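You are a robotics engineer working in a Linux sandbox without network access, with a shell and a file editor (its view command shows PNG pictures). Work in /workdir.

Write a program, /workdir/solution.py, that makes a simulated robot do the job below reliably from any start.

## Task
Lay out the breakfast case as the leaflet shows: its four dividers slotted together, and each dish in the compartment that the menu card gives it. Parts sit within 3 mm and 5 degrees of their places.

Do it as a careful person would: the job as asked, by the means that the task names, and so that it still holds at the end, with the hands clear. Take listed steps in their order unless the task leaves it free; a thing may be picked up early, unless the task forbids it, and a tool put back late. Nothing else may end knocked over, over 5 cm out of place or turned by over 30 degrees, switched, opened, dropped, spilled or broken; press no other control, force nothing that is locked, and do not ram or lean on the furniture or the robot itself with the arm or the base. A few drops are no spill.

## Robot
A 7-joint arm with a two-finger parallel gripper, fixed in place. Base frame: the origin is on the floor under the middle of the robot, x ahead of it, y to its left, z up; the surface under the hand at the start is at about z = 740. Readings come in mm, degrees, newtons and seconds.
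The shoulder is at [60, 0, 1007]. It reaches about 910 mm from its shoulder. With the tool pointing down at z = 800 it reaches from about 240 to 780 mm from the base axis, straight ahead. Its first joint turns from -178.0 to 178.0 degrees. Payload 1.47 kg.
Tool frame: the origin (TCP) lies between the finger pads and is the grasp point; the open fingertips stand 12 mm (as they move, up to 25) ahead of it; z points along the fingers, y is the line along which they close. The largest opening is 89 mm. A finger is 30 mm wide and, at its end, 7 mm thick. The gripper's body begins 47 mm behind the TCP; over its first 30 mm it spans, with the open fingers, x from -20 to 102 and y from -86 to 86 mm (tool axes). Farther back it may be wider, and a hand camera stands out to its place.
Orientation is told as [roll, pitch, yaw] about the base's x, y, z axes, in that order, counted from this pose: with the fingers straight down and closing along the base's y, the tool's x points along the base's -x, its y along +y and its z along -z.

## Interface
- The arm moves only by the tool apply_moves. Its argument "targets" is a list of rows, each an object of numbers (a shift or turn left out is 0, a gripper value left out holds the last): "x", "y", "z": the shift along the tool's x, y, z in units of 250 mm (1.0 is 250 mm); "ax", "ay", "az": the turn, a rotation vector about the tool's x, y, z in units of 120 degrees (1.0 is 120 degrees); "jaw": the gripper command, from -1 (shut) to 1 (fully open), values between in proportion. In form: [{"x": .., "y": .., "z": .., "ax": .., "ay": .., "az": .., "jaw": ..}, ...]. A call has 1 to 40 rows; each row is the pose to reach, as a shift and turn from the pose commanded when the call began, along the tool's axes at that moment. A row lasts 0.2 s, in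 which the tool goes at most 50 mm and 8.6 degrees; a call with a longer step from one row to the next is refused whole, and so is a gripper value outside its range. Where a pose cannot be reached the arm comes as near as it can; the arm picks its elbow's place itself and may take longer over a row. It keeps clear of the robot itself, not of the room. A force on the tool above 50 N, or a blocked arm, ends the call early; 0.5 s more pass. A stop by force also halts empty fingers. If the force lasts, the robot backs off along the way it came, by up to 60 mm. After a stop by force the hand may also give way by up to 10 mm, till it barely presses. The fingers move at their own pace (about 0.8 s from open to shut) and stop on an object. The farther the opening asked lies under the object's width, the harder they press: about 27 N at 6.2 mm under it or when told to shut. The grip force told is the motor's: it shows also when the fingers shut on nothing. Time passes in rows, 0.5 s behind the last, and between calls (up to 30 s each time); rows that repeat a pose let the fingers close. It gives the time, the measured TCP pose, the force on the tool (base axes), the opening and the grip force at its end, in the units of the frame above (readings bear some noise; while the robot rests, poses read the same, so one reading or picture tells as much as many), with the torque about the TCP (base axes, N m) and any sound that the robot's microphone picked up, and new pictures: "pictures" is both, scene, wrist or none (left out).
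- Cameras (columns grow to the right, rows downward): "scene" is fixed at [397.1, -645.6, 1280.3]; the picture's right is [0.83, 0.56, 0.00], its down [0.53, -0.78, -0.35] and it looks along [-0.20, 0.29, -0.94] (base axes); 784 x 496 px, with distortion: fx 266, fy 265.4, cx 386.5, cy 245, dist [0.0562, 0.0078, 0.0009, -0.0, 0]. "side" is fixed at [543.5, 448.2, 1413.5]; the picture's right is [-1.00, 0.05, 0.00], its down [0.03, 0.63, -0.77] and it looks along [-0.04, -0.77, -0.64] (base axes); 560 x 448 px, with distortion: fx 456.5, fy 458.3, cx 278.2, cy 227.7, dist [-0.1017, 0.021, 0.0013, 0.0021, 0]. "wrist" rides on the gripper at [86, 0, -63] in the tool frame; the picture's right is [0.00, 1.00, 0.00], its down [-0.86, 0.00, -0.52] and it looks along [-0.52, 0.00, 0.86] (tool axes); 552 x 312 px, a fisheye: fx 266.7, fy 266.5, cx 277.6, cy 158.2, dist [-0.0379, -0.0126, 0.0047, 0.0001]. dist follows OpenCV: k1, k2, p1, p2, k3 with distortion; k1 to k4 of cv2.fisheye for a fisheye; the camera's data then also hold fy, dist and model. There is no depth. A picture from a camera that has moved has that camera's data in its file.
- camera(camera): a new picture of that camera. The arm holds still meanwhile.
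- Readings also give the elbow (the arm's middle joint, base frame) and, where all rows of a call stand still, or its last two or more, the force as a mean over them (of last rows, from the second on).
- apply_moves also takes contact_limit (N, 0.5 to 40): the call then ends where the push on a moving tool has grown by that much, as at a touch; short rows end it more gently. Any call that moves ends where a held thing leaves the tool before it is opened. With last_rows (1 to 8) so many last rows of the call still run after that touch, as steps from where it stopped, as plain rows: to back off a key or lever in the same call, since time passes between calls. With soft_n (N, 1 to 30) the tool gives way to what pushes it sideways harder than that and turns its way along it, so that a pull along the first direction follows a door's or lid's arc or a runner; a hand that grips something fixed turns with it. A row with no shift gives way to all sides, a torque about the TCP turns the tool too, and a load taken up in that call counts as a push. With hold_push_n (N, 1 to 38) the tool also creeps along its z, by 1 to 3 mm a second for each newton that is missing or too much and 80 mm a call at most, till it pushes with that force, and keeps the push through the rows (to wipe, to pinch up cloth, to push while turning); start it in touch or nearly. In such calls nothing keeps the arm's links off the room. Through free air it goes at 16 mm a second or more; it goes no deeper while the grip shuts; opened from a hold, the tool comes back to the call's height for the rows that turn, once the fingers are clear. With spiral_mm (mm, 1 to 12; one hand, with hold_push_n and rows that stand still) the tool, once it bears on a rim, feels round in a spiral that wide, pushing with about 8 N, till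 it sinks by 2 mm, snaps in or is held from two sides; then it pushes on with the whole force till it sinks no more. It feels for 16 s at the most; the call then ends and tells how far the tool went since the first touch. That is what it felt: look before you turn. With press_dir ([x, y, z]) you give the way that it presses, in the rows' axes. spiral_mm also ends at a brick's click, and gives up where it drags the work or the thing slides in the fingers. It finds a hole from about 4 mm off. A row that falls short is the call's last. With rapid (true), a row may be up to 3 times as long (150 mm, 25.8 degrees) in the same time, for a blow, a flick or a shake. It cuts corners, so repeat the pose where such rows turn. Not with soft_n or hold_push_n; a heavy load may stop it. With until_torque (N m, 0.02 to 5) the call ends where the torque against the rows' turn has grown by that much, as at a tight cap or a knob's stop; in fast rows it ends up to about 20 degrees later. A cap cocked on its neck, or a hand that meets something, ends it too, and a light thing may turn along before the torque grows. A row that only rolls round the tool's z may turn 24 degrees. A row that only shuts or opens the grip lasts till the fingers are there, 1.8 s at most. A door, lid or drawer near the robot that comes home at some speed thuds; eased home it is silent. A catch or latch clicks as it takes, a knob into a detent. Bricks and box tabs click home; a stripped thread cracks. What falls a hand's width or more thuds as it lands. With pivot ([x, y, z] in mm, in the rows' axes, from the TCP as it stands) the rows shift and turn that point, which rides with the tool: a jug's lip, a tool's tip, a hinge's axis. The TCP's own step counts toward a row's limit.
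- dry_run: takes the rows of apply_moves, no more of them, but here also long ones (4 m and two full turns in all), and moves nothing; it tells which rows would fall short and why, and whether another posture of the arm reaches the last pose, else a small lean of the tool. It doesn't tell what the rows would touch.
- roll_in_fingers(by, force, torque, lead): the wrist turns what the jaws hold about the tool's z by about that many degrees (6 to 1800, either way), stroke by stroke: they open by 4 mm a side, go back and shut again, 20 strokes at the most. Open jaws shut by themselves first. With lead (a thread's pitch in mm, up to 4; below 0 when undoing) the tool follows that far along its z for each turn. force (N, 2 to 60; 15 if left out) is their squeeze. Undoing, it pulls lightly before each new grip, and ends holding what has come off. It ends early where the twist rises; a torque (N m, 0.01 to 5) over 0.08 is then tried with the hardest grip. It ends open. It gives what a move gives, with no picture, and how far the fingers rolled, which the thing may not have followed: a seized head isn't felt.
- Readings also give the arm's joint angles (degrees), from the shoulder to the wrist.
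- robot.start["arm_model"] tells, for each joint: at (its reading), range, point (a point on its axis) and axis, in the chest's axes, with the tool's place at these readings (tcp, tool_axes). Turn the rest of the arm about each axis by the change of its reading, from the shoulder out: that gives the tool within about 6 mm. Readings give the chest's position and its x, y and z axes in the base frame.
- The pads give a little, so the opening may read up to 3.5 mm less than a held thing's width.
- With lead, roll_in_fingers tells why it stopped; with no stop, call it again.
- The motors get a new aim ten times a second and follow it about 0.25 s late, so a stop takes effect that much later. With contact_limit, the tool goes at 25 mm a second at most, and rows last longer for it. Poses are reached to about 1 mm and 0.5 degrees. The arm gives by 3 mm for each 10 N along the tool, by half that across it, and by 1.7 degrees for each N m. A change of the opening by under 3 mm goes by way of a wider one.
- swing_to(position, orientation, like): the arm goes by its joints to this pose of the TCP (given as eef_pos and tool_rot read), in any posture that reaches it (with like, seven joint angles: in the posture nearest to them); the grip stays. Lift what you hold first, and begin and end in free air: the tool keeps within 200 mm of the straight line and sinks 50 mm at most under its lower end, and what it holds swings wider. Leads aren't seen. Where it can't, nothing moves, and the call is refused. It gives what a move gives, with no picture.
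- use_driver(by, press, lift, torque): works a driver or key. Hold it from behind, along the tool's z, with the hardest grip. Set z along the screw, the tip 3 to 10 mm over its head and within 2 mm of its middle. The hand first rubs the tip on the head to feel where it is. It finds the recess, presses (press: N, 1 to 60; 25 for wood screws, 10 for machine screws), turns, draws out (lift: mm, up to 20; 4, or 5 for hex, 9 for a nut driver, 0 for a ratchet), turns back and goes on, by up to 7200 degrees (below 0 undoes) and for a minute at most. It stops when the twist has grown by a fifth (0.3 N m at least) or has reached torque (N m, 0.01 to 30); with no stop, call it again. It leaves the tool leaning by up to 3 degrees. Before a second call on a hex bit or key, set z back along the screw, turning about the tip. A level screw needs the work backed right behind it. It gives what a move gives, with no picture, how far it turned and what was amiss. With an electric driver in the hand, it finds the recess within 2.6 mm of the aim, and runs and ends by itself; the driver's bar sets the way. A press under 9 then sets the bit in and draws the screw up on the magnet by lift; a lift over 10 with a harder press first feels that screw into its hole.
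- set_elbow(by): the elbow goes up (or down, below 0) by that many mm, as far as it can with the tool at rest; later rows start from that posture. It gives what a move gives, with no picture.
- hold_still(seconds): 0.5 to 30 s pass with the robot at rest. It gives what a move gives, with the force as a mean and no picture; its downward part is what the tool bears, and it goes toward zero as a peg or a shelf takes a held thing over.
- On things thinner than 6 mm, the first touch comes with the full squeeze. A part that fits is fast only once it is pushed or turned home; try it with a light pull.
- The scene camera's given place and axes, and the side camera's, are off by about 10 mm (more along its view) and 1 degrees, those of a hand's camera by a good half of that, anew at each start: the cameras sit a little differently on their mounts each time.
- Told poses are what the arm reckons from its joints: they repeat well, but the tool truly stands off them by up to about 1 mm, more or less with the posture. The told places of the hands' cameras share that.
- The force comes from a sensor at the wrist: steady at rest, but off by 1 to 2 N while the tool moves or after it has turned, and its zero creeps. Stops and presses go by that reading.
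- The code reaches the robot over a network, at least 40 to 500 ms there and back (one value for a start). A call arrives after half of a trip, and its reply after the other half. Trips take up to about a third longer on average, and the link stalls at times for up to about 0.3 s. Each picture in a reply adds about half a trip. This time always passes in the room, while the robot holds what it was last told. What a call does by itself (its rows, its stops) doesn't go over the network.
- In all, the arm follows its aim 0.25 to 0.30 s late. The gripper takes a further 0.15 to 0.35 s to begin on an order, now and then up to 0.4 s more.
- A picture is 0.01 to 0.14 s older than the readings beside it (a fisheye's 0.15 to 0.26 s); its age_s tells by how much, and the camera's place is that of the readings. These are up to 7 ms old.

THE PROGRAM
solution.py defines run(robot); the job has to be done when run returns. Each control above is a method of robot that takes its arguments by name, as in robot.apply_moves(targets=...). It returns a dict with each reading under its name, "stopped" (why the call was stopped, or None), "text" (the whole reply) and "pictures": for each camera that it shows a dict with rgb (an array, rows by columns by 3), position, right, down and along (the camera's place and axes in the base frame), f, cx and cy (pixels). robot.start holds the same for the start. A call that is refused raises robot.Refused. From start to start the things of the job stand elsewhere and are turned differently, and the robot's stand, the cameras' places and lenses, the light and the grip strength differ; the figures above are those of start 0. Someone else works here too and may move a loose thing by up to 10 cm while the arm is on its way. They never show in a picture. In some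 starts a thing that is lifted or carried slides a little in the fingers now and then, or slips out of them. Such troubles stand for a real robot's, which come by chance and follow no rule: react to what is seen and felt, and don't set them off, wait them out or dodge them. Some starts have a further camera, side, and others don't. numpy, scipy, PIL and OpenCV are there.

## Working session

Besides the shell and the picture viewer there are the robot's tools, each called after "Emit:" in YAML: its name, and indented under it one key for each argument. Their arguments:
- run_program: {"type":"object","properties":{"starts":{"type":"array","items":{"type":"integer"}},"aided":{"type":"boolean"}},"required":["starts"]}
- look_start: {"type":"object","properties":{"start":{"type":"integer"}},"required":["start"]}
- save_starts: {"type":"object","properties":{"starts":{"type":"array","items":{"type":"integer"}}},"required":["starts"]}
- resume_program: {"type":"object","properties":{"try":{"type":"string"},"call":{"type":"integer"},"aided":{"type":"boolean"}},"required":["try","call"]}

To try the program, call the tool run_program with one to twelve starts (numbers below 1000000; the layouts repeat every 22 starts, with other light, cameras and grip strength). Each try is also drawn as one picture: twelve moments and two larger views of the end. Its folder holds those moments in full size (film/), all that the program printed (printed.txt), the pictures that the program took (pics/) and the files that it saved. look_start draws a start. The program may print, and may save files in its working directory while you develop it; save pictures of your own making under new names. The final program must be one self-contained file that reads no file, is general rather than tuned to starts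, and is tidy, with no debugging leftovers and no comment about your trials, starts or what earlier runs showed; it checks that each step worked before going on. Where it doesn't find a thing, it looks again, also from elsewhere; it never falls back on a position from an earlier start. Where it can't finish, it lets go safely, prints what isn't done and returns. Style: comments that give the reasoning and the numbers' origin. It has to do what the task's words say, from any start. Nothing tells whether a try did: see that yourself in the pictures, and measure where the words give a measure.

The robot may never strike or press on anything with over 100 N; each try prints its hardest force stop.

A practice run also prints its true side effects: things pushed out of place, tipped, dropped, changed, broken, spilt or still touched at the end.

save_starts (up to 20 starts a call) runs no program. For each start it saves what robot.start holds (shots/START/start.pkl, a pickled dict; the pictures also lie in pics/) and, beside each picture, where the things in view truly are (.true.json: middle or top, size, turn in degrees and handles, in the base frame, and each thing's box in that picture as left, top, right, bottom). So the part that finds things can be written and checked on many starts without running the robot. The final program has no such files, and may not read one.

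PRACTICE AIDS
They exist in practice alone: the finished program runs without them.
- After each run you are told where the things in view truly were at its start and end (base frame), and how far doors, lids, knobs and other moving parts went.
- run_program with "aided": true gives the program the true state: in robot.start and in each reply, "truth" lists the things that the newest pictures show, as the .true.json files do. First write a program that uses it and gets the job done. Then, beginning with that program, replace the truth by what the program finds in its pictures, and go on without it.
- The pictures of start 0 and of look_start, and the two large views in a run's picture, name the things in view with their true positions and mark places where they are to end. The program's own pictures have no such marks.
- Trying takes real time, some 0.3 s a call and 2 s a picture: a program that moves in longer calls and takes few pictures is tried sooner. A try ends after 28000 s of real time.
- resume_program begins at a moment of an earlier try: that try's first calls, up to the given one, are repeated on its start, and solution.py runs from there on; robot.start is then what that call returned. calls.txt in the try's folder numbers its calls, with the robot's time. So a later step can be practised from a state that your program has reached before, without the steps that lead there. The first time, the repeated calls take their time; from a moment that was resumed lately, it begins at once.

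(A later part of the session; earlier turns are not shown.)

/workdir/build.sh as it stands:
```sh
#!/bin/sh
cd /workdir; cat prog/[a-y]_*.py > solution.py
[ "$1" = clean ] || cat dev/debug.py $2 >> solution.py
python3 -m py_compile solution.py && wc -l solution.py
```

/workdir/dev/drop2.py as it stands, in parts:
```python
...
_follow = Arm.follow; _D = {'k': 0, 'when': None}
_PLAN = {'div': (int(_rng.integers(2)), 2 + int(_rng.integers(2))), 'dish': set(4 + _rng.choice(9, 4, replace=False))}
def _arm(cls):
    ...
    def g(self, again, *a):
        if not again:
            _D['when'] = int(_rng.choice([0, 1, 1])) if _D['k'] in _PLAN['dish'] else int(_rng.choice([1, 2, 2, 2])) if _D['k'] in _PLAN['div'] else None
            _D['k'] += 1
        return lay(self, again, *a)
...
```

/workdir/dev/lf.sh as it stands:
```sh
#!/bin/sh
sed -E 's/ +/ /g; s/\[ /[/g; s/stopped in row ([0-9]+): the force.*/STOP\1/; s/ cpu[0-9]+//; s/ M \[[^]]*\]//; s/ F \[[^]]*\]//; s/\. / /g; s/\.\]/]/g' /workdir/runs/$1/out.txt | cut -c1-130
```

Emit:
run_program:
  starts: [140,141,142,143,144,145,146,147]
  aided: true

```text
start 140: the program ran to its end; ended at 863 s after 368 calls; force stops 0; side effects: none; picture: runs/036_start140/film.png
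truly, at the start (base frame, mm): black lacquer breakfast case middle [505.0, 66.0, 755.0], turned 93.0 degrees; long red divider middle [571.0, 324.0, 761.0], turned -85.0 degrees; short black divider middle [674.0, 332.0, 761.0], turned -85.0 degrees; long red divider middle [623.0, 328.0, 761.0], turned -85.0 degrees; short black divider middle [726.0, 337.0, 761.0], turned -85.0 degrees; brown dish middle [590.0, -222.0, 762.0], turned -85.0 degrees; white dish middle [709.0, -215.0, 762.0], turned -121.0 degrees; teal dish middle [414.0, 303.0, 762.0], turned -155.0 degrees; yellow dish middle [527.0, -364.0, 762.0], turned -107.0 degrees; blue dish middle [786.0, -15.0, 762.0], turned 86.0 degrees; pink dish middle [676.0, -322.0, 762.0], turned -156.0 degrees; purple dish middle [490.0, -162.0, 762.0], turned -11.0 degrees; orange dish middle [685.0, 4.0, 762.0], turned 38.0 degrees; green dish middle [610.0, -103.0, 762.0], turned 23.0 degrees
truly, at the end (base frame, mm): black lacquer breakfast case middle [505.0, 66.0, 755.0], turned 93.0 degrees; long red divider middle [538.0, 67.0, 761.0], turned -87.0 degrees; short black divider middle [506.0, 30.0, 761.0], turned -177.0 degrees; long red divider middle [472.0, 63.0, 761.0], turned -87.0 degrees; short black divider middle [503.0, 101.0, 761.0], turned -177.0 degrees; brown dish middle [590.0, -222.0, 762.0], turned -85.0 degrees; white dish middle [709.0, -215.0, 762.0], turned -121.0 degrees; teal dish middle [414.0, 303.0, 762.0], turned -155.0 degrees; yellow dish middle [527.0, -364.0, 762.0], turned -107.0 degrees; blue dish middle [786.0, -15.0, 762.0], turned 86.0 degrees; pink dish middle [676.0, -322.0, 762.0], turned -156.0 degrees; purple dish middle [490.0, -162.0, 762.0], turned -11.0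 degrees; orange dish middle [685.0, 4.0, 762.0], turned 38.0 degrees; green dish middle [610.0, -103.0, 762.0], turned 23.0 degrees; divider holder middle [649.0, 330.0, 748.0], turned -85.0 degrees
back : DROP
front: DROP
right: DROP
left : DROP
Not done: dishes skipped

start 141: the program ran to its end; ended at 1004 s after 437 calls; force stops 0; side effects: none; picture: runs/036_start141/film.png
truly, at the start (base frame, mm): black lacquer breakfast case middle [572.0, -394.0, 755.0], turned -137.0 degrees; long red divider middle [736.0, -133.0, 761.0], turned -167.0 degrees; short black divider middle [759.0, -235.0, 761.0], turned -167.0 degrees; long red divider middle [747.0, -184.0, 761.0], turned -167.0 degrees; short black divider middle [771.0, -285.0, 761.0], turned -167.0 degrees; brown dish middle [147.0, -457.0, 762.0], turned -177.0 degrees; white dish middle [229.0, -326.0, 762.0], turned 53.0 degrees; teal dish middle [444.0, -632.0, 762.0], turned 142.0 degrees; yellow dish middle [339.0, -679.0, 762.0], turned 53.0 degrees; blue dish middle [373.0, -462.0, 762.0], turned -70.0 degrees; pink dish middle [336.0, -536.0, 762.0], turned 135.0 degrees; purple dish middle [191.0, -549.0, 762.0], turned 110.0 degrees; orange dish middle [433.0, -301.0, 762.0], turned 127.0 degrees; green dish middle [230.0, -638.0, 762.0], turned -68.0 degrees
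truly, at the end (base frame, mm): black lacquer breakfast case middle [572.0, -394.0, 755.0], turned -137.0 degrees; long red divider middle [595.0, -418.0, 761.0], turned -137.0 degrees; short black divider middle [546.0, -419.0, 761.0], turned 133.0 degrees; long red divider middle [549.0, -370.0, 761.0], turned -137.0 degrees; short black divider middle [599.0, -370.0, 761.0], turned -47.0 degrees; brown dish middle [147.0, -457.0, 762.0], turned -177.0 degrees; white dish middle [229.0, -326.0, 762.0], turned 53.0 degrees; teal dish middle [444.0, -632.0, 762.0], turned 142.0 degrees; yellow dish middle [339.0, -679.0, 762.0], turned 53.0 degrees; blue dish middle [373.0, -462.0, 762.0], turned -70.0 degrees; pink dish middle [336.0, -536.0, 762.0], turned 135.0 degrees; purple dish middle [191.0, -549.0, 762.0], turned 110.0 degrees; orange dish middle [433.0, -301.0, 762.0], turned 127.0 degrees; green dish middle [230.0, -638.0, 762.0], turned -68.0 degrees; divider holder middle [753.0, -209.0, 748.0], turned -167.0 degrees; leaflet middle [774.0, -531.0, 873.0], turned -135.0 degrees
back : DROP
front: DROP
right: DROP
left : DROP
Not done: dishes skipped

start 142: the program ran to its end; ended at 1094 s after 451 calls; force stops 0; side effects: none; picture: runs/036_start142/film.png
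truly, at the start (base frame, mm): black lacquer breakfast case middle [626.0, 84.0, 755.0], turned -82.0 degrees; long red divider middle [447.0, 367.0, 761.0], turned -91.0 degrees; short black divider middle [551.0, 366.0, 761.0], turned -91.0 degrees; long red divider middle [499.0, 367.0, 761.0], turned -91.0 degrees; short black divider middle [603.0, 366.0, 761.0], turned -91.0 degrees; brown dish middle [608.0, -270.0, 762.0], turned -92.0 degrees; white dish middle [688.0, -396.0, 762.0], turned 3.0 degrees; teal dish middle [388.0, -40.0, 762.0], turned 28.0 degrees; yellow dish middle [594.0, -405.0, 762.0], turned -175.0 degrees; blue dish middle [448.0, -138.0, 762.0], turned -152.0 degrees; pink dish middle [533.0, -215.0, 762.0], turned -161.0 degrees; purple dish middle [509.0, -297.0, 762.0], turned -164.0 degrees; orange dish middle [607.0, -119.0, 762.0], turned 29.0 degrees; green dish middle [722.0, -130.0, 762.0], turned 47.0 degrees
truly, at the end (base frame, mm): black lacquer breakfast case middle [626.0, 84.0, 755.0], turned -82.0 degrees; long red divider middle [658.0, 88.0, 761.0], turned 98.0 degrees; short black divider middle [631.0, 49.0, 761.0], turned -173.0 degrees; long red divider middle [593.0, 80.0, 761.0], turned -82.0 degrees; short black divider middle [621.0, 120.0, 761.0], turned -172.0 degrees; brown dish middle [608.0, -270.0, 762.0], turned -92.0 degrees; white dish middle [688.0, -396.0, 762.0], turned 3.0 degrees; teal dish middle [388.0, -40.0, 762.0], turned 28.0 degrees; yellow dish middle [594.0, -405.0, 762.0], turned -175.0 degrees; blue dish middle [448.0, -138.0, 762.0], turned -152.0 degrees; pink dish middle [533.0, -215.0, 762.0], turned -161.0 degrees; purple dish middle [509.0, -297.0, 762.0], turned -164.0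 degrees; orange dish middle [607.0, -119.0, 762.0], turned 29.0 degrees; green dish middle [722.0, -130.0, 762.0], turned 47.0 degrees; divider holder middle [539.0, 367.0, 748.0], turned -91.0 degrees; leaflet middle [866.0, 162.0, 873.0], turned -87.0 degrees
back : DROP
front: DROP
right: DROP
left : DROP
Not done: dishes skipped

start 143: the program ran to its end; ended at 1049 s after 405 calls; force stops 0; side effects: none; picture: runs/036_start143/film.png
truly, at the start (base frame, mm): black lacquer breakfast case middle [570.0, 56.0, 755.0], turned 179.0 degrees; long red divider middle [595.0, 325.0, 761.0], turned -113.0 degrees; short black divider middle [691.0, 285.0, 761.0], turned -113.0 degrees; long red divider middle [643.0, 305.0, 761.0], turned -113.0 degrees; short black divider middle [739.0, 265.0, 761.0], turned -113.0 degrees; brown dish middle [408.0, -246.0, 762.0], turned 106.0 degrees; white dish middle [709.0, -171.0, 762.0], turned -114.0 degrees; teal dish middle [502.0, -159.0, 762.0], turned -17.0 degrees; yellow dish middle [698.0, -415.0, 762.0], turned -58.0 degrees; blue dish middle [607.0, -279.0, 762.0], turned 72.0 degrees; pink dish middle [686.0, -329.0, 762.0], turned 174.0 degrees; purple dish middle [454.0, -329.0, 762.0], turned -19.0 degrees; orange dish middle [586.0, -105.0, 762.0], turned 9.0 degrees; green dish middle [625.0, -192.0, 762.0], turned -110.0 degrees; divider holder middle [667.0, 295.0, 748.0], turned -113.0 degrees
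truly, at the end (base frame, mm): black lacquer breakfast case middle [570.0, 56.0, 755.0], turned 179.0 degrees; long red divider middle [571.0, 89.0, 761.0], turned 179.0 degrees; short black divider middle [607.0, 55.0, 761.0], turned -91.0 degrees; long red divider middle [570.0, 23.0, 761.0], turned 179.0 degrees; short black divider middle [535.0, 56.0, 761.0], turned 89.0 degrees; brown dish middle [408.0, -246.0, 762.0], turned 106.0 degrees; white dish middle [709.0, -171.0, 762.0], turned -114.0 degrees; teal dish middle [502.0, -159.0, 762.0], turned -17.0 degrees; yellow dish middle [698.0, -415.0, 762.0], turned -58.0 degrees; blue dish middle [607.0, -279.0, 762.0], turned 72.0 degrees; pink dish middle [686.0, -329.0, 762.0], turned 174.0 degrees; purple dish middle [454.0, -329.0, 762.0], turned -19.0 degrees; orange dish middle [586.0, -105.0, 762.0], turned 9.0 degrees; green dish middle [625.0, -192.0, 762.0], turned -110.0 degrees; divider holder middle [666.0, 295.0, 748.0], turned -113.0 degrees; leaflet middle [914.0, 127.0, 873.0], turned -90.0 degrees
back : DROP
front: DROP
right: DROP
left : DROP
Not done: dishes skipped

start 144: the program ran to its end; ended at 750 s after 326 calls; force stops 0; side effects: none; picture: runs/036_start144/film.png
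truly, at the start (base frame, mm): black lacquer breakfast case middle [617.0, 139.0, 755.0], turned 11.0 degrees; long red divider middle [499.0, 399.0, 761.0], turned -92.0 degrees; short black divider middle [603.0, 396.0, 761.0], turned -92.0 degrees; long red divider middle [551.0, 397.0, 761.0], turned -92.0 degrees; short black divider middle [655.0, 394.0, 761.0], turned -92.0 degrees; brown dish middle [581.0, -186.0, 762.0], turned -34.0 degrees; white dish middle [696.0, -72.0, 762.0], turned 95.0 degrees; teal dish middle [406.0, 189.0, 762.0], turned 25.0 degrees; yellow dish middle [711.0, -201.0, 762.0], turned -98.0 degrees; blue dish middle [662.0, -311.0, 762.0], turned 69.0 degrees; pink dish middle [612.0, -81.0, 762.0], turned -132.0 degrees; purple dish middle [383.0, -156.0, 762.0], turned -63.0 degrees; orange dish middle [489.0, -48.0, 762.0], turned -176.0 degrees; green dish middle [368.0, 12.0, 762.0], turned 155.0 degrees; divider holder middle [577.0, 396.0, 748.0], turned -92.0 degrees
truly, at the end (base frame, mm): black lacquer breakfast case middle [617.0, 139.0, 755.0], turned 11.0 degrees; long red divider middle [611.0, 171.0, 761.0], turned -169.0 degrees; short black divider middle [653.0, 145.0, 761.0], turned -80.0 degrees; long red divider middle [623.0, 106.0, 761.0], turned -169.0 degrees; short black divider middle [581.0, 132.0, 761.0], turned 101.0 degrees; brown dish middle [581.0, -186.0, 762.0], turned -34.0 degrees; white dish middle [696.0, -72.0, 762.0], turned 95.0 degrees; teal dish middle [406.0, 189.0, 762.0], turned 25.0 degrees; yellow dish middle [711.0, -201.0, 762.0], turned -98.0 degrees; blue dish middle [662.0, -311.0, 762.0], turned 69.0 degrees; pink dish middle [612.0, -81.0, 762.0], turned -132.0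 degrees; purple dish middle [383.0, -156.0, 762.0], turned -63.0 degrees; orange dish middle [489.0, -48.0, 762.0], turned -176.0 degrees; green dish middle [368.0, 12.0, 762.0], turned 155.0 degrees; leaflet middle [883.0, 179.0, 873.0], turned -92.0 degrees; divider holder middle [577.0, 396.0, 748.0], turned -92.0 degrees
back : DROP
front: DROP
right: DROP
left : DROP
Not done: dishes skipped

start 145: the program ran to its end; ended at 953 s after 394 calls; force stops 0; side effects: none; picture: runs/036_start145/film.png
truly, at the start (base frame, mm): black lacquer breakfast case middle [622.0, 131.0, 755.0], turned 95.0 degrees; long red divider middle [439.0, 361.0, 761.0], turned -90.0 degrees; short black divider middle [543.0, 361.0, 761.0], turned -90.0 degrees; long red divider middle [491.0, 361.0, 761.0], turned -90.0 degrees; short black divider middle [595.0, 361.0, 761.0], turned -90.0 degrees; brown dish middle [513.0, -291.0, 762.0], turned -55.0 degrees; white dish middle [662.0, -266.0, 762.0], turned 25.0 degrees; teal dish middle [508.0, -47.0, 762.0], turned -17.0 degrees; yellow dish middle [352.0, -189.0, 762.0], turned 172.0 degrees; blue dish middle [590.0, -58.0, 762.0], turned 70.0 degrees; pink dish middle [593.0, -159.0, 762.0], turned -177.0 degrees; purple dish middle [360.0, -96.0, 762.0], turned 161.0 degrees; orange dish middle [684.0, -79.0, 762.0], turned 166.0 degrees; green dish middle [410.0, 96.0, 762.0], turned 118.0 degrees; divider holder middle [517.0, 361.0, 748.0], turned -90.0 degrees
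truly, at the end (base frame, mm): black lacquer breakfast case middle [621.0, 131.0, 755.0], turned 95.0 degrees; long red divider middle [654.0, 134.0, 761.0], turned -85.0 degrees; short black divider middle [624.0, 95.0, 761.0], turned -175.0 degrees; long red divider middle [589.0, 129.0, 761.0], turned 95.0 degrees; short black divider middle [618.0, 168.0, 761.0], turned -175.0 degrees; brown dish middle [513.0, -291.0, 762.0], turned -55.0 degrees; white dish middle [662.0, -266.0, 762.0], turned 25.0 degrees; teal dish middle [508.0, -47.0, 762.0], turned -17.0 degrees; yellow dish middle [352.0, -189.0, 762.0], turned 172.0 degrees; blue dish middle [590.0, -58.0, 762.0], turned 70.0 degrees; pink dish middle [593.0, -159.0, 762.0], turned -177.0 degrees; purple dish middle [360.0, -96.0, 762.0], turned 161.0 degrees; orange dish middle [684.0, -79.0, 762.0], turned 166.0 degrees; green dish middle [410.0, 96.0, 762.0], turned 118.0 degrees; divider holder middle [523.0, 361.0, 748.0], turned -90.0 degrees; leaflet middle [890.0, 167.0, 873.0], turned -94.0 degrees
back : DROP
front: DROP
front: it slipped out of the fingers
front: the fingers did not shut on it
right: DROP
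left : DROP
Not done: dishes skipped

start 146: the program ran to its end; ended at 914 s after 417 calls; force stops 0; side effects: none; picture: runs/036_start146/film.png
truly, at the start (base frame, mm): black lacquer breakfast case middle [628.0, 119.0, 755.0], turned -1.0 degrees; long red divider middle [480.0, 382.0, 761.0], turned -67.0 degrees; short black divider middle [576.0, 421.0, 761.0], turned -67.0 degrees; long red divider middle [528.0, 402.0, 761.0], turned -67.0 degrees; short black divider middle [624.0, 441.0, 761.0], turned -67.0 degrees; brown dish middle [636.0, -92.0, 762.0], turned -76.0 degrees; white dish middle [404.0, -280.0, 762.0], turned -173.0 degrees; teal dish middle [718.0, -157.0, 762.0], turned -173.0 degrees; yellow dish middle [296.0, -94.0, 762.0], turned 162.0 degrees; blue dish middle [395.0, -99.0, 762.0], turned -68.0 degrees; pink dish middle [486.0, -64.0, 762.0], turned -30.0 degrees; purple dish middle [548.0, -212.0, 762.0], turned 122.0 degrees; orange dish middle [428.0, 118.0, 762.0], turned 43.0 degrees; green dish middle [680.0, -279.0, 762.0], turned 12.0 degrees
truly, at the end (base frame, mm): black lacquer breakfast case middle [628.0, 119.0, 755.0], turned -1.0 degrees; long red divider middle [629.0, 151.0, 761.0], turned -1.0 degrees; short black divider middle [664.0, 117.0, 761.0], turned -91.0 degrees; long red divider middle [627.0, 85.0, 761.0], turned 179.0 degrees; short black divider middle [592.0, 119.0, 761.0], turned -92.0 degrees; brown dish middle [636.0, -92.0, 762.0], turned -76.0 degrees; white dish middle [404.0, -280.0, 762.0], turned -173.0 degrees; teal dish middle [718.0, -157.0, 762.0], turned -173.0 degrees; yellow dish middle [296.0, -94.0, 762.0], turned 162.0 degrees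; blue dish middle [395.0, -99.0, 762.0], turned -68.0 degrees; pink dish middle [486.0, -64.0, 762.0], turned -30.0 degrees; purple dish middle [548.0, -212.0, 762.0], turned 122.0 degrees; orange dish middle [428.0, 118.0, 762.0], turned 43.0 degrees; green dish middle [680.0, -279.0, 762.0], turned 12.0 degrees; leaflet middle [854.0, 186.0, 873.0], turned -90.0 degrees; divider holder middle [550.0, 411.0, 748.0], turned -68.0 degrees
back : DROP
back : it slipped out of the fingers
front: DROP
right: DROP
left : it slipped out of the fingers
left : DROP
Not done: dishes skipped

start 147: the program ran to its end; ended at 1025 s after 441 calls; force stops 0; side effects: none; picture: runs/036_start147/film.png
truly, at the start (base frame, mm): black lacquer breakfast case middle [598.0, 115.0, 755.0], turned -84.0 degrees; long red divider middle [391.0, 361.0, 761.0], turned -72.0 degrees; short black divider middle [489.0, 394.0, 761.0], turned -72.0 degrees; long red divider middle [440.0, 378.0, 761.0], turned -72.0 degrees; short black divider middle [539.0, 411.0, 761.0], turned -72.0 degrees; brown dish middle [694.0, -242.0, 762.0], turned -116.0 degrees; white dish middle [595.0, -229.0, 762.0], turned 91.0 degrees; teal dish middle [423.0, 18.0, 762.0], turned -19.0 degrees; yellow dish middle [632.0, -83.0, 762.0], turned 18.0 degrees; blue dish middle [750.0, -66.0, 762.0], turned 124.0 degrees; pink dish middle [579.0, -331.0, 762.0], turned 77.0 degrees; purple dish middle [489.0, -216.0, 762.0], turned -139.0 degrees; orange dish middle [435.0, -77.0, 762.0], turned -15.0 degrees; green dish middle [430.0, 150.0, 762.0], turned 0.0 degrees; divider holder middle [465.0, 386.0, 748.0], turned -72.0 degrees
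truly, at the end (base frame, mm): black lacquer breakfast case middle [598.0, 115.0, 755.0], turned -84.0 degrees; long red divider middle [631.0, 119.0, 761.0], turned -84.0 degrees; short black divider middle [601.0, 79.0, 761.0], turned 6.0 degrees; long red divider middle [565.0, 112.0, 761.0], turned -84.0 degrees; short black divider middle [594.0, 150.0, 761.0], turned -174.0 degrees; brown dish middle [694.0, -242.0, 762.0], turned -116.0 degrees; white dish middle [595.0, -229.0, 762.0], turned 91.0 degrees; teal dish middle [423.0, 18.0, 762.0], turned -19.0 degrees; yellow dish middle [632.0, -83.0, 762.0], turned 18.0 degrees; blue dish middle [750.0, -66.0, 762.0], turned 124.0 degrees; pink dish middle [579.0, -331.0, 762.0], turned 77.0 degrees; purple dish middle [489.0, -216.0, 762.0], turned -139.0 degrees; orange dish middle [435.0, -77.0, 762.0], turned -15.0 degrees; green dish middle [430.0, 150.0, 762.0], turned 0.0 degrees; divider holder middle [470.0, 388.0, 748.0], turned -72.0 degrees; leaflet middle [910.0, 143.0, 873.0], turned -92.0 degrees
back : DROP
front: DROP
right: DROP
right: the fingers did not shut on it
right: it slipped out of the fingers
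left : DROP
Not done: dishes skipped
```

```bash
cd /workdir && cp -r prog prog_bak5 && sed -e "s/'div': (int(_rng.integers(2)), 2 + int(_rng.integers(2)))/'div': (0, 1, 2, 3)/; s/_rng.choice(9, 4,/_rng.choice(9, 3,/; s/int(_rng.choice(\[1, 2, 2, 2\]))/2/" dev/drop2.py > dev/drop4.py && grep -n "_PLAN =" dev/drop4.py && ./build.sh dbg dev/drop4.py
```

```text
6:_PLAN = {'div': (0, 1, 2, 3), 'dish': set(4 + _rng.choice(9, 3, replace=False))}
1791 solution.py
```

Emit:
run_program:
  starts: [148,149,150,151,152,153,157,159]
  aided: true

```text
start 148: the program ran to its end; ended at 1613 s after 742 calls; force stops 0; side effects: none; picture: runs/037_start148/film.png
truly, at the start (base frame, mm): black lacquer breakfast case middle [538.0, -415.0, 755.0], turned -117.0 degrees; long red divider middle [644.0, -139.0, 761.0], turned -129.0 degrees; short black divider middle [725.0, -203.0, 761.0], turned -129.0 degrees; long red divider middle [685.0, -171.0, 761.0], turned -129.0 degrees; short black divider middle [766.0, -236.0, 761.0], turned -129.0 degrees; brown dish middle [374.0, -574.0, 762.0], turned -118.0 degrees; white dish middle [250.0, -406.0, 762.0], turned -6.0 degrees; teal dish middle [271.0, -551.0, 762.0], turned -135.0 degrees; yellow dish middle [271.0, -678.0, 762.0], turned -145.0 degrees; blue dish middle [429.0, -190.0, 762.0], turned 113.0 degrees; pink dish middle [353.0, -308.0, 762.0], turned 0.0 degrees; purple dish middle [205.0, -617.0, 762.0], turned -4.0 degrees; orange dish middle [423.0, -646.0, 762.0], turned -67.0 degrees; green dish middle [89.0, -551.0, 762.0], turned -43.0 degrees; divider holder middle [705.0, -187.0, 748.0], turned -129.0 degrees
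truly, at the end (base frame, mm): black lacquer breakfast case middle [538.0, -415.0, 755.0], turned -117.0 degrees; long red divider middle [567.0, -430.0, 761.0], turned -117.0 degrees; short black divider middle [522.0, -447.0, 761.0], turned 153.0 degrees; long red divider middle [508.0, -400.0, 761.0], turned 63.0 degrees; short black divider middle [554.0, -383.0, 761.0], turned 154.0 degrees; brown dish middle [513.0, -322.0, 770.0], turned -124.0 degrees; white dish middle [480.0, -386.0, 770.0], turned -6.0 degrees; teal dish middle [447.0, -449.0, 770.0], turned -117.0 degrees; yellow dish middle [571.0, -351.0, 770.0], turned -61.0 degrees; blue dish middle [538.0, -416.0, 770.0], turned 77.0 degrees; pink dish middle [506.0, -479.0, 770.0], turned 99.0 degrees; purple dish middle [629.0, -382.0, 770.0], turned -6.0 degrees; orange dish middle [597.0, -446.0, 770.0], turned -54.0 degrees; green dish middle [564.0, -509.0, 770.0], turned -117.0 degrees; divider holder middle [705.0, -187.0, 748.0], turned -129.0 degrees; leaflet middle [778.0, -561.0, 873.0], turned -139.0 degrees
back long divider: DROP
front long divider: DROP
right short divider: DROP
right short divider: it slipped out of the fingers
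left short divider: DROP
green dish: DROP
orange dish: DROP
pink dish: DROP
The breakfast case is laid out.

start 149: the program ran to its end; ended at 1836 s after 764 calls; force stops 0; side effects: none; picture: runs/037_start149/film.png
truly, at the start (base frame, mm): black lacquer breakfast case middle [590.0, 270.0, 755.0], turned -90.0 degrees; long red divider middle [472.0, 506.0, 761.0], turned -62.0 degrees; short black divider middle [564.0, 555.0, 761.0], turned -62.0 degrees; long red divider middle [518.0, 531.0, 761.0], turned -62.0 degrees; short black divider middle [610.0, 579.0, 761.0], turned -62.0 degrees; brown dish middle [398.0, -133.0, 762.0], turned -60.0 degrees; white dish middle [712.0, 5.0, 762.0], turned -72.0 degrees; teal dish middle [521.0, 27.0, 762.0], turned -137.0 degrees; yellow dish middle [672.0, -151.0, 762.0], turned 75.0 degrees; blue dish middle [636.0, 86.0, 762.0], turned -163.0 degrees; pink dish middle [496.0, -96.0, 762.0], turned -77.0 degrees; purple dish middle [368.0, 77.0, 762.0], turned -15.0 degrees; orange dish middle [430.0, 294.0, 762.0], turned -126.0 degrees; green dish middle [590.0, -71.0, 762.0], turned 92.0 degrees
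truly, at the end (base frame, mm): black lacquer breakfast case middle [577.0, 243.0, 755.0], turned -90.0 degrees; long red divider middle [610.0, 244.0, 761.0], turned -90.0 degrees; short black divider middle [577.0, 207.0, 761.0], turned 2.0 degrees; long red divider middle [544.0, 242.0, 761.0], turned -90.0 degrees; short black divider middle [577.0, 279.0, 761.0], turned -178.0 degrees; brown dish middle [512.0, 315.0, 770.0], turned -73.0 degrees; white dish middle [512.0, 242.0, 770.0], turned -112.0 degrees; teal dish middle [513.0, 171.0, 770.0], turned -123.0 degrees; yellow dish middle [577.0, 315.0, 770.0], turned 51.0 degrees; blue dish middle [578.0, 243.0, 770.0], turned 173.0 degrees; pink dish middle [579.0, 172.0, 770.0], turned 54.0 degrees; purple dish middle [643.0, 316.0, 770.0], turned 15.0 degrees; orange dish middle [643.0, 243.0, 770.0], turned -102.0 degrees; green dish middle [644.0, 172.0, 770.0], turned 119.0 degrees; divider holder middle [541.0, 543.0, 748.0], turned -62.0 degrees; leaflet middle [839.0, 307.0, 873.0], turned -98.0 degrees
first look: the camera could not be calibrated on the case
back long divider: DROP
front long divider: DROP
right short divider: DROP
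left short divider: DROP
green dish: DROP
pink dish: DROP
white dish: DROP
The breakfast case is laid out.

start 150: the program ran to its end; ended at 2986 s after 1203 calls; force stops 0; side effects: none; picture: runs/037_start150/film.png
truly, at the start (base frame, mm): black lacquer breakfast case middle [596.0, -385.0, 755.0], turned -135.0 degrees; long red divider middle [656.0, -58.0, 761.0], turned -151.0 degrees; short black divider middle [706.0, -150.0, 761.0], turned -151.0 degrees; long red divider middle [681.0, -104.0, 761.0], turned -151.0 degrees; short black divider middle [731.0, -195.0, 761.0], turned -151.0 degrees; brown dish middle [309.0, -279.0, 762.0], turned 156.0 degrees; white dish middle [405.0, -578.0, 762.0], turned 60.0 degrees; teal dish middle [404.0, -332.0, 762.0], turned -91.0 degrees; yellow dish middle [387.0, -709.0, 762.0], turned -136.0 degrees; blue dish middle [490.0, -242.0, 762.0], turned 4.0 degrees; pink dish middle [435.0, -495.0, 762.0], turned 146.0 degrees; purple dish middle [240.0, -543.0, 762.0], turned 166.0 degrees; orange dish middle [581.0, -635.0, 762.0], turned -24.0 degrees; green dish middle [296.0, -653.0, 762.0], turned -120.0 degrees; divider holder middle [694.0, -127.0, 748.0], turned -151.0 degrees
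truly, at the end (base frame, mm): black lacquer breakfast case middle [595.0, -386.0, 755.0], turned -135.0 degrees; long red divider middle [619.0, -409.0, 761.0], turned -135.0 degrees; short black divider middle [570.0, -411.0, 761.0], turned 135.0 degrees; long red divider middle [572.0, -362.0, 761.0], turned -135.0 degrees; short black divider middle [481.0, -392.0, 773.0], turned 90.0 degrees; brown dish middle [309.0, -279.0, 762.0], turned 156.0 degrees; white dish middle [405.0, -578.0, 762.0], turned 60.0 degrees; teal dish middle [404.0, -332.0, 762.0], turned -91.0 degrees; yellow dish middle [387.0, -709.0, 762.0], turned -136.0 degrees; blue dish middle [490.0, -242.0, 762.0], turned 4.0 degrees; pink dish middle [435.0, -495.0, 762.0], turned 146.0 degrees; purple dish middle [240.0, -543.0, 762.0], turned 166.0 degrees; orange dish middle [581.0, -635.0, 762.0], turned -24.0 degrees; green dish middle [296.0, -653.0, 762.0], turned -120.0 degrees; divider holder middle [694.0, -127.0, 748.0], turned -151.0 degrees; leaflet middle [861.0, -527.0, 873.0], turned -126.0 degrees
back long divider: DROP
front long divider: DROP
right short divider: DROP
left short divider: DROP
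left short divider: it could not be brought back into the holder
left short divider: it could not be brought back into the holder
left short divider: it could not be brought back into the holder
left short divider: it could not be brought back into the holder
left short divider: it could not be brought back into the holder
left short divider: it could not be brought back into the holder
Not done: left short divider, dishes

start 151: the program ran to its end; ended at 2406 s after 1030 calls; force stops 0; side effects: none; picture: runs/037_start151/film.png
truly, at the start (base frame, mm): black lacquer breakfast case middle [541.0, 115.0, 755.0], turned -96.0 degrees; long red divider middle [470.0, 367.0, 761.0], turned -92.0 degrees; short black divider middle [574.0, 364.0, 761.0], turned -92.0 degrees; long red divider middle [522.0, 366.0, 761.0], turned -92.0 degrees; short black divider middle [626.0, 363.0, 761.0], turned -92.0 degrees; brown dish middle [651.0, -196.0, 762.0], turned 27.0 degrees; white dish middle [657.0, -365.0, 762.0], turned -117.0 degrees; teal dish middle [550.0, -94.0, 762.0], turned -43.0 degrees; yellow dish middle [657.0, -73.0, 762.0], turned -19.0 degrees; blue dish middle [709.0, 56.0, 762.0], turned 166.0 degrees; pink dish middle [516.0, -212.0, 762.0], turned 111.0 degrees; purple dish middle [509.0, -345.0, 762.0], turned -101.0 degrees; orange dish middle [378.0, 31.0, 762.0], turned -112.0 degrees; green dish middle [403.0, -137.0, 762.0], turned -132.0 degrees
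truly, at the end (base frame, mm): black lacquer breakfast case middle [541.0, 115.0, 755.0], turned -96.0 degrees; long red divider middle [574.0, 112.0, 761.0], turned -96.0 degrees; short black divider middle [538.0, 80.0, 761.0], turned -6.0 degrees; long red divider middle [509.0, 119.0, 761.0], turned -96.0 degrees; short black divider middle [545.0, 151.0, 761.0], turned 174.0 degrees; brown dish middle [483.0, 194.0, 770.0], turned -128.0 degrees; white dish middle [476.0, 123.0, 770.0], turned -38.0 degrees; teal dish middle [470.0, 51.0, 770.0], turned -24.0 degrees; yellow dish middle [550.0, 187.0, 770.0], turned 23.0 degrees; blue dish middle [542.0, 116.0, 770.0], turned 108.0 degrees; pink dish middle [535.0, 45.0, 770.0], turned 154.0 degrees; purple dish middle [615.0, 181.0, 770.0], turned -22.0 degrees; orange dish middle [608.0, 109.0, 770.0], turned -76.0 degrees; green dish middle [601.0, 37.0, 770.0], turned -101.0 degrees; divider holder middle [548.0, 365.0, 748.0], turned -92.0 degrees; leaflet middle [887.0, 122.0, 873.0], turned -92.0 degrees
back long divider: DROP
front long divider: DROP
right short divider: DROP
right short divider: it could not be brought back into the holder
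left short divider: DROP
purple dish: DROP
white dish: DROP
white dish: the fingers did not shut on it
brown dish: DROP
The breakfast case is laid out.

start 152: the program ran to its end; ended at 1825 s after 761 calls; force stops 0; side effects: none; picture: runs/037_start152/film.png
truly, at the start (base frame, mm): black lacquer breakfast case middle [628.0, 122.0, 755.0], turned -93.0 degrees; long red divider middle [558.0, 446.0, 761.0], turned -106.0 degrees; short black divider middle [658.0, 417.0, 761.0], turned -106.0 degrees; long red divider middle [608.0, 432.0, 761.0], turned -106.0 degrees; short black divider middle [708.0, 402.0, 761.0], turned -106.0 degrees; brown dish middle [662.0, -332.0, 762.0], turned 128.0 degrees; white dish middle [733.0, -64.0, 762.0], turned 151.0 degrees; teal dish middle [401.0, 147.0, 762.0], turned -8.0 degrees; yellow dish middle [703.0, -195.0, 762.0], turned -2.0 degrees; blue dish middle [437.0, 0.0, 762.0], turned -141.0 degrees; pink dish middle [418.0, -131.0, 762.0], turned 161.0 degrees; purple dish middle [526.0, -301.0, 762.0], turned -177.0 degrees; orange dish middle [624.0, -50.0, 762.0], turned -149.0 degrees; green dish middle [616.0, -241.0, 762.0], turned -16.0 degrees
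truly, at the end (base frame, mm): black lacquer breakfast case middle [628.0, 122.0, 755.0], turned -93.0 degrees; long red divider middle [661.0, 120.0, 761.0], turned 87.0 degrees; short black divider middle [626.0, 86.0, 761.0], turned -3.0 degrees; long red divider middle [595.0, 124.0, 761.0], turned -93.0 degrees; short black divider middle [629.0, 158.0, 761.0], turned 177.0 degrees; brown dish middle [566.0, 196.0, 770.0], turned 100.0 degrees; white dish middle [564.0, 125.0, 770.0], turned -167.0 degrees; teal dish middle [559.0, 52.0, 770.0], turned -67.0 degrees; yellow dish middle [632.0, 194.0, 770.0], turned 92.0 degrees; blue dish middle [628.0, 121.0, 770.0], turned 177.0 degrees; pink dish middle [626.0, 49.0, 770.0], turned -175.0 degrees; purple dish middle [697.0, 191.0, 770.0], turned -99.0 degrees; orange dish middle [695.0, 119.0, 770.0], turned -102.0 degrees; green dish middle [691.0, 47.0, 770.0], turned 14.0 degrees; divider holder middle [633.0, 424.0, 748.0], turned -107.0 degrees; leaflet middle [886.0, 193.0, 873.0], turned -90.0 degrees
back long divider: DROP
front long divider: DROP
right short divider: DROP
left short divider: DROP
yellow dish: DROP
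teal dish: DROP
brown dish: DROP
The breakfast case is laid out.

start 153: the program ran to its end; ended at 1419 s after 641 calls; force stops 0; side effects: none; picture: runs/037_start153/film.png
truly, at the start (base frame, mm): black lacquer breakfast case middle [438.0, 96.0, 755.0], turned 7.0 degrees; long red divider middle [444.0, 485.0, 761.0], turned -123.0 degrees; short black divider middle [530.0, 428.0, 761.0], turned -123.0 degrees; long red divider middle [487.0, 456.0, 761.0], turned -123.0 degrees; short black divider middle [574.0, 399.0, 761.0], turned -123.0 degrees; brown dish middle [459.0, -225.0, 762.0], turned 99.0 degrees; white dish middle [624.0, 75.0, 762.0], turned 63.0 degrees; teal dish middle [631.0, -49.0, 762.0], turned 5.0 degrees; yellow dish middle [721.0, -86.0, 762.0], turned -144.0 degrees; blue dish middle [627.0, 192.0, 762.0], turned -153.0 degrees; pink dish middle [352.0, -102.0, 762.0], turned 124.0 degrees; purple dish middle [582.0, -236.0, 762.0], turned -155.0 degrees; orange dish middle [733.0, 101.0, 762.0], turned 101.0 degrees; green dish middle [459.0, -90.0, 762.0], turned 138.0 degrees
truly, at the end (base frame, mm): black lacquer breakfast case middle [438.0, 96.0, 755.0], turned 7.0 degrees; long red divider middle [433.0, 128.0, 761.0], turned -173.0 degrees; short black divider middle [474.0, 100.0, 761.0], turned -82.0 degrees; long red divider middle [443.0, 63.0, 761.0], turned -173.0 degrees; short black divider middle [403.0, 91.0, 761.0], turned -82.0 degrees; brown dish middle [374.0, 22.0, 770.0], turned 36.0 degrees; white dish middle [447.0, 31.0, 770.0], turned 9.0 degrees; teal dish middle [518.0, 40.0, 770.0], turned 166.0 degrees; yellow dish middle [367.0, 87.0, 770.0], turned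 180.0 degrees; blue dish middle [438.0, 96.0, 770.0], turned -111.0 degrees; pink dish middle [509.0, 105.0, 770.0], turned -153.0 degrees; purple dish middle [358.0, 152.0, 770.0], turned -111.0 degrees; orange dish middle [430.0, 161.0, 770.0], turned 119.0 degrees; green dish middle [500.0, 170.0, 770.0], turned 175.0 degrees
back long divider: DROP
front long divider: DROP
right short divider: DROP
left short divider: DROP
purple dish: DROP
teal dish: DROP
brown dish: DROP
brown dish: it is off its place
The breakfast case is laid out.

start 157: the program ran to its end; ended at 3009 s after 1029 calls; force stops 0; side effects: none; picture: runs/037_start157/film.png
truly, at the start (base frame, mm): black lacquer breakfast case middle [626.0, 94.0, 755.0], turned -89.0 degrees; long red divider middle [516.0, 401.0, 761.0], turned -111.0 degrees; short black divider middle [613.0, 364.0, 761.0], turned -111.0 degrees; long red divider middle [564.0, 383.0, 761.0], turned -111.0 degrees; short black divider middle [661.0, 345.0, 761.0], turned -111.0 degrees; brown dish middle [596.0, -245.0, 762.0], turned 88.0 degrees; white dish middle [605.0, -372.0, 762.0], turned -89.0 degrees; teal dish middle [509.0, -73.0, 762.0], turned -87.0 degrees; yellow dish middle [668.0, -300.0, 762.0], turned -10.0 degrees; blue dish middle [366.0, 51.0, 762.0], turned 112.0 degrees; pink dish middle [311.0, -85.0, 762.0], turned 82.0 degrees; purple dish middle [387.0, -375.0, 762.0], turned 96.0 degrees; orange dish middle [687.0, -168.0, 762.0], turned 178.0 degrees; green dish middle [601.0, -144.0, 762.0], turned 147.0 degrees; divider holder middle [589.0, 373.0, 748.0], turned -111.0 degrees
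truly, at the end (base frame, mm): black lacquer breakfast case middle [626.0, 94.0, 755.0], turned -89.0 degrees; long red divider middle [659.0, 94.0, 761.0], turned -89.0 degrees; short black divider middle [551.0, 7.0, 775.0], turned 166.0 degrees; long red divider middle [593.0, 94.0, 761.0], turned -89.0 degrees; short black divider middle [661.0, 345.0, 761.0], turned -111.0 degrees; brown dish middle [596.0, -245.0, 762.0], turned 88.0 degrees; white dish middle [605.0, -372.0, 762.0], turned -89.0 degrees; teal dish middle [509.0, -73.0, 762.0], turned -87.0 degrees; yellow dish middle [668.0, -300.0, 762.0], turned -10.0 degrees; blue dish middle [366.0, 51.0, 762.0], turned 112.0 degrees; pink dish middle [311.0, -85.0, 762.0], turned 82.0 degrees; purple dish middle [387.0, -375.0, 762.0], turned 96.0 degrees; orange dish middle [687.0, -168.0, 762.0], turned 178.0 degrees; green dish middle [601.0, -144.0, 762.0], turned 147.0 degrees; leaflet middle [883.0, 98.0, 873.0], turned -85.0 degrees; menu card middle [846.0, -236.0, 834.0], turned -94.0 degrees
back long divider: DROP
front long divider: DROP
right short divider: DROP
right short divider: it could not be brought back into the holder
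right short divider: it could not be brought back into the holder
right short divider: it could not be brought back into the holder
right short divider: it could not be brought back into the holder
right short divider: it could not be brought back into the holder
right short divider: it could not be brought back into the holder
Not done: right short divider, left short divider, dishes

start 159: the program ran to its end; ended at 1317 s after 633 calls; force stops 0; side effects: none; picture: runs/037_start159/film.png
truly, at the start (base frame, mm): black lacquer breakfast case middle [620.0, 235.0, 755.0], turned 178.0 degrees; long red divider middle [529.0, 508.0, 761.0], turned -91.0 degrees; short black divider middle [633.0, 505.0, 761.0], turned -91.0 degrees; long red divider middle [581.0, 506.0, 761.0], turned -91.0 degrees; short black divider middle [685.0, 504.0, 761.0], turned -91.0 degrees; brown dish middle [604.0, -128.0, 762.0], turned -106.0 degrees; white dish middle [580.0, -222.0, 762.0], turned 144.0 degrees; teal dish middle [400.0, 48.0, 762.0], turned -42.0 degrees; yellow dish middle [722.0, -41.0, 762.0], turned -1.0 degrees; blue dish middle [416.0, 246.0, 762.0], turned -150.0 degrees; pink dish middle [353.0, -53.0, 762.0], turned 109.0 degrees; purple dish middle [380.0, -166.0, 762.0], turned -65.0 degrees; orange dish middle [706.0, 60.0, 762.0], turned 31.0 degrees; green dish middle [577.0, 60.0, 762.0], turned -147.0 degrees
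truly, at the end (base frame, mm): black lacquer breakfast case middle [620.0, 235.0, 755.0], turned 178.0 degrees; long red divider middle [622.0, 268.0, 761.0], turned 178.0 degrees; short black divider middle [656.0, 233.0, 761.0], turned 88.0 degrees; long red divider middle [619.0, 202.0, 761.0], turned 178.0 degrees; short black divider middle [584.0, 236.0, 761.0], turned -92.0 degrees; brown dish middle [546.0, 172.0, 770.0], turned -46.0 degrees; white dish middle [618.0, 170.0, 770.0], turned -144.0 degrees; teal dish middle [690.0, 167.0, 770.0], turned 58.0 degrees; yellow dish middle [548.0, 238.0, 770.0], turned 37.0 degrees; blue dish middle [621.0, 236.0, 770.0], turned -138.0 degrees; pink dish middle [693.0, 233.0, 770.0], turned 172.0 degrees; purple dish middle [551.0, 304.0, 770.0], turned -5.0 degrees; orange dish middle [623.0, 302.0, 770.0], turned 56.0 degrees; green dish middle [695.0, 298.0, 770.0], turned -159.0 degrees; leaflet middle [872.0, 230.0, 873.0], turned -90.0 degrees; divider holder middle [606.0, 506.0, 748.0], turned -92.0 degrees
back long divider: DROP
front long divider: it slipped out of the fingers
front long divider: DROP
right short divider: DROP
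left short divider: DROP
green dish: it slipped out of the fingers
green dish: DROP
purple dish: it slipped out of the fingers
pink dish: DROP
teal dish: DROP
The breakfast case is laid out.
```

```bash
cd /workdir; ls; cat build.sh; wc -l prog/*; ls -d runs/037* 2>/dev/null || ls | head -50; cat dev/ld.sh
```

```text
__pycache__
an1.py
an2.py
an3.py
build.sh
dev
ed.py
ld.py
mont.py
pics
prog
prog_bak1
prog_bak2
prog_bak3
prog_bak4
prog_bak5
reach.py
runs
shots
solution.py
solution_v025.py
src
start0
tr.py
v
#!/bin/sh
cd /workdir; cat prog/[a-y]_*.py > solution.py
[ "$1" = clean ] || cat dev/debug.py $2 >> solution.py
python3 -m py_compile solution.py && wc -l solution.py
  166 prog/a_head.py
  485 prog/b_see.py
  189 prog/c_arm.py
  843 prog/d_job.py
 1683 total
runs/037_start148
runs/037_start149
runs/037_start150
runs/037_start151
runs/037_start152
runs/037_start153
runs/037_start157
runs/037_start159
#!/bin/sh
/workdir/dev/lf.sh $1 | grep -E 'find_fallen|^prop_up|^put_away|^slide_free|TROUBLE|^take|Error|filled' | sed -E 's/long red |short bla //; s/find_fallen_divider/ffd/; s/the fingers //; s/TROUBLE in //; s/ \[[-0-9]+, [-0-9, ]+\]$//; s/: .(r|b)[a-z]*./\1/g' | tr '\n' ';'; echo
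```

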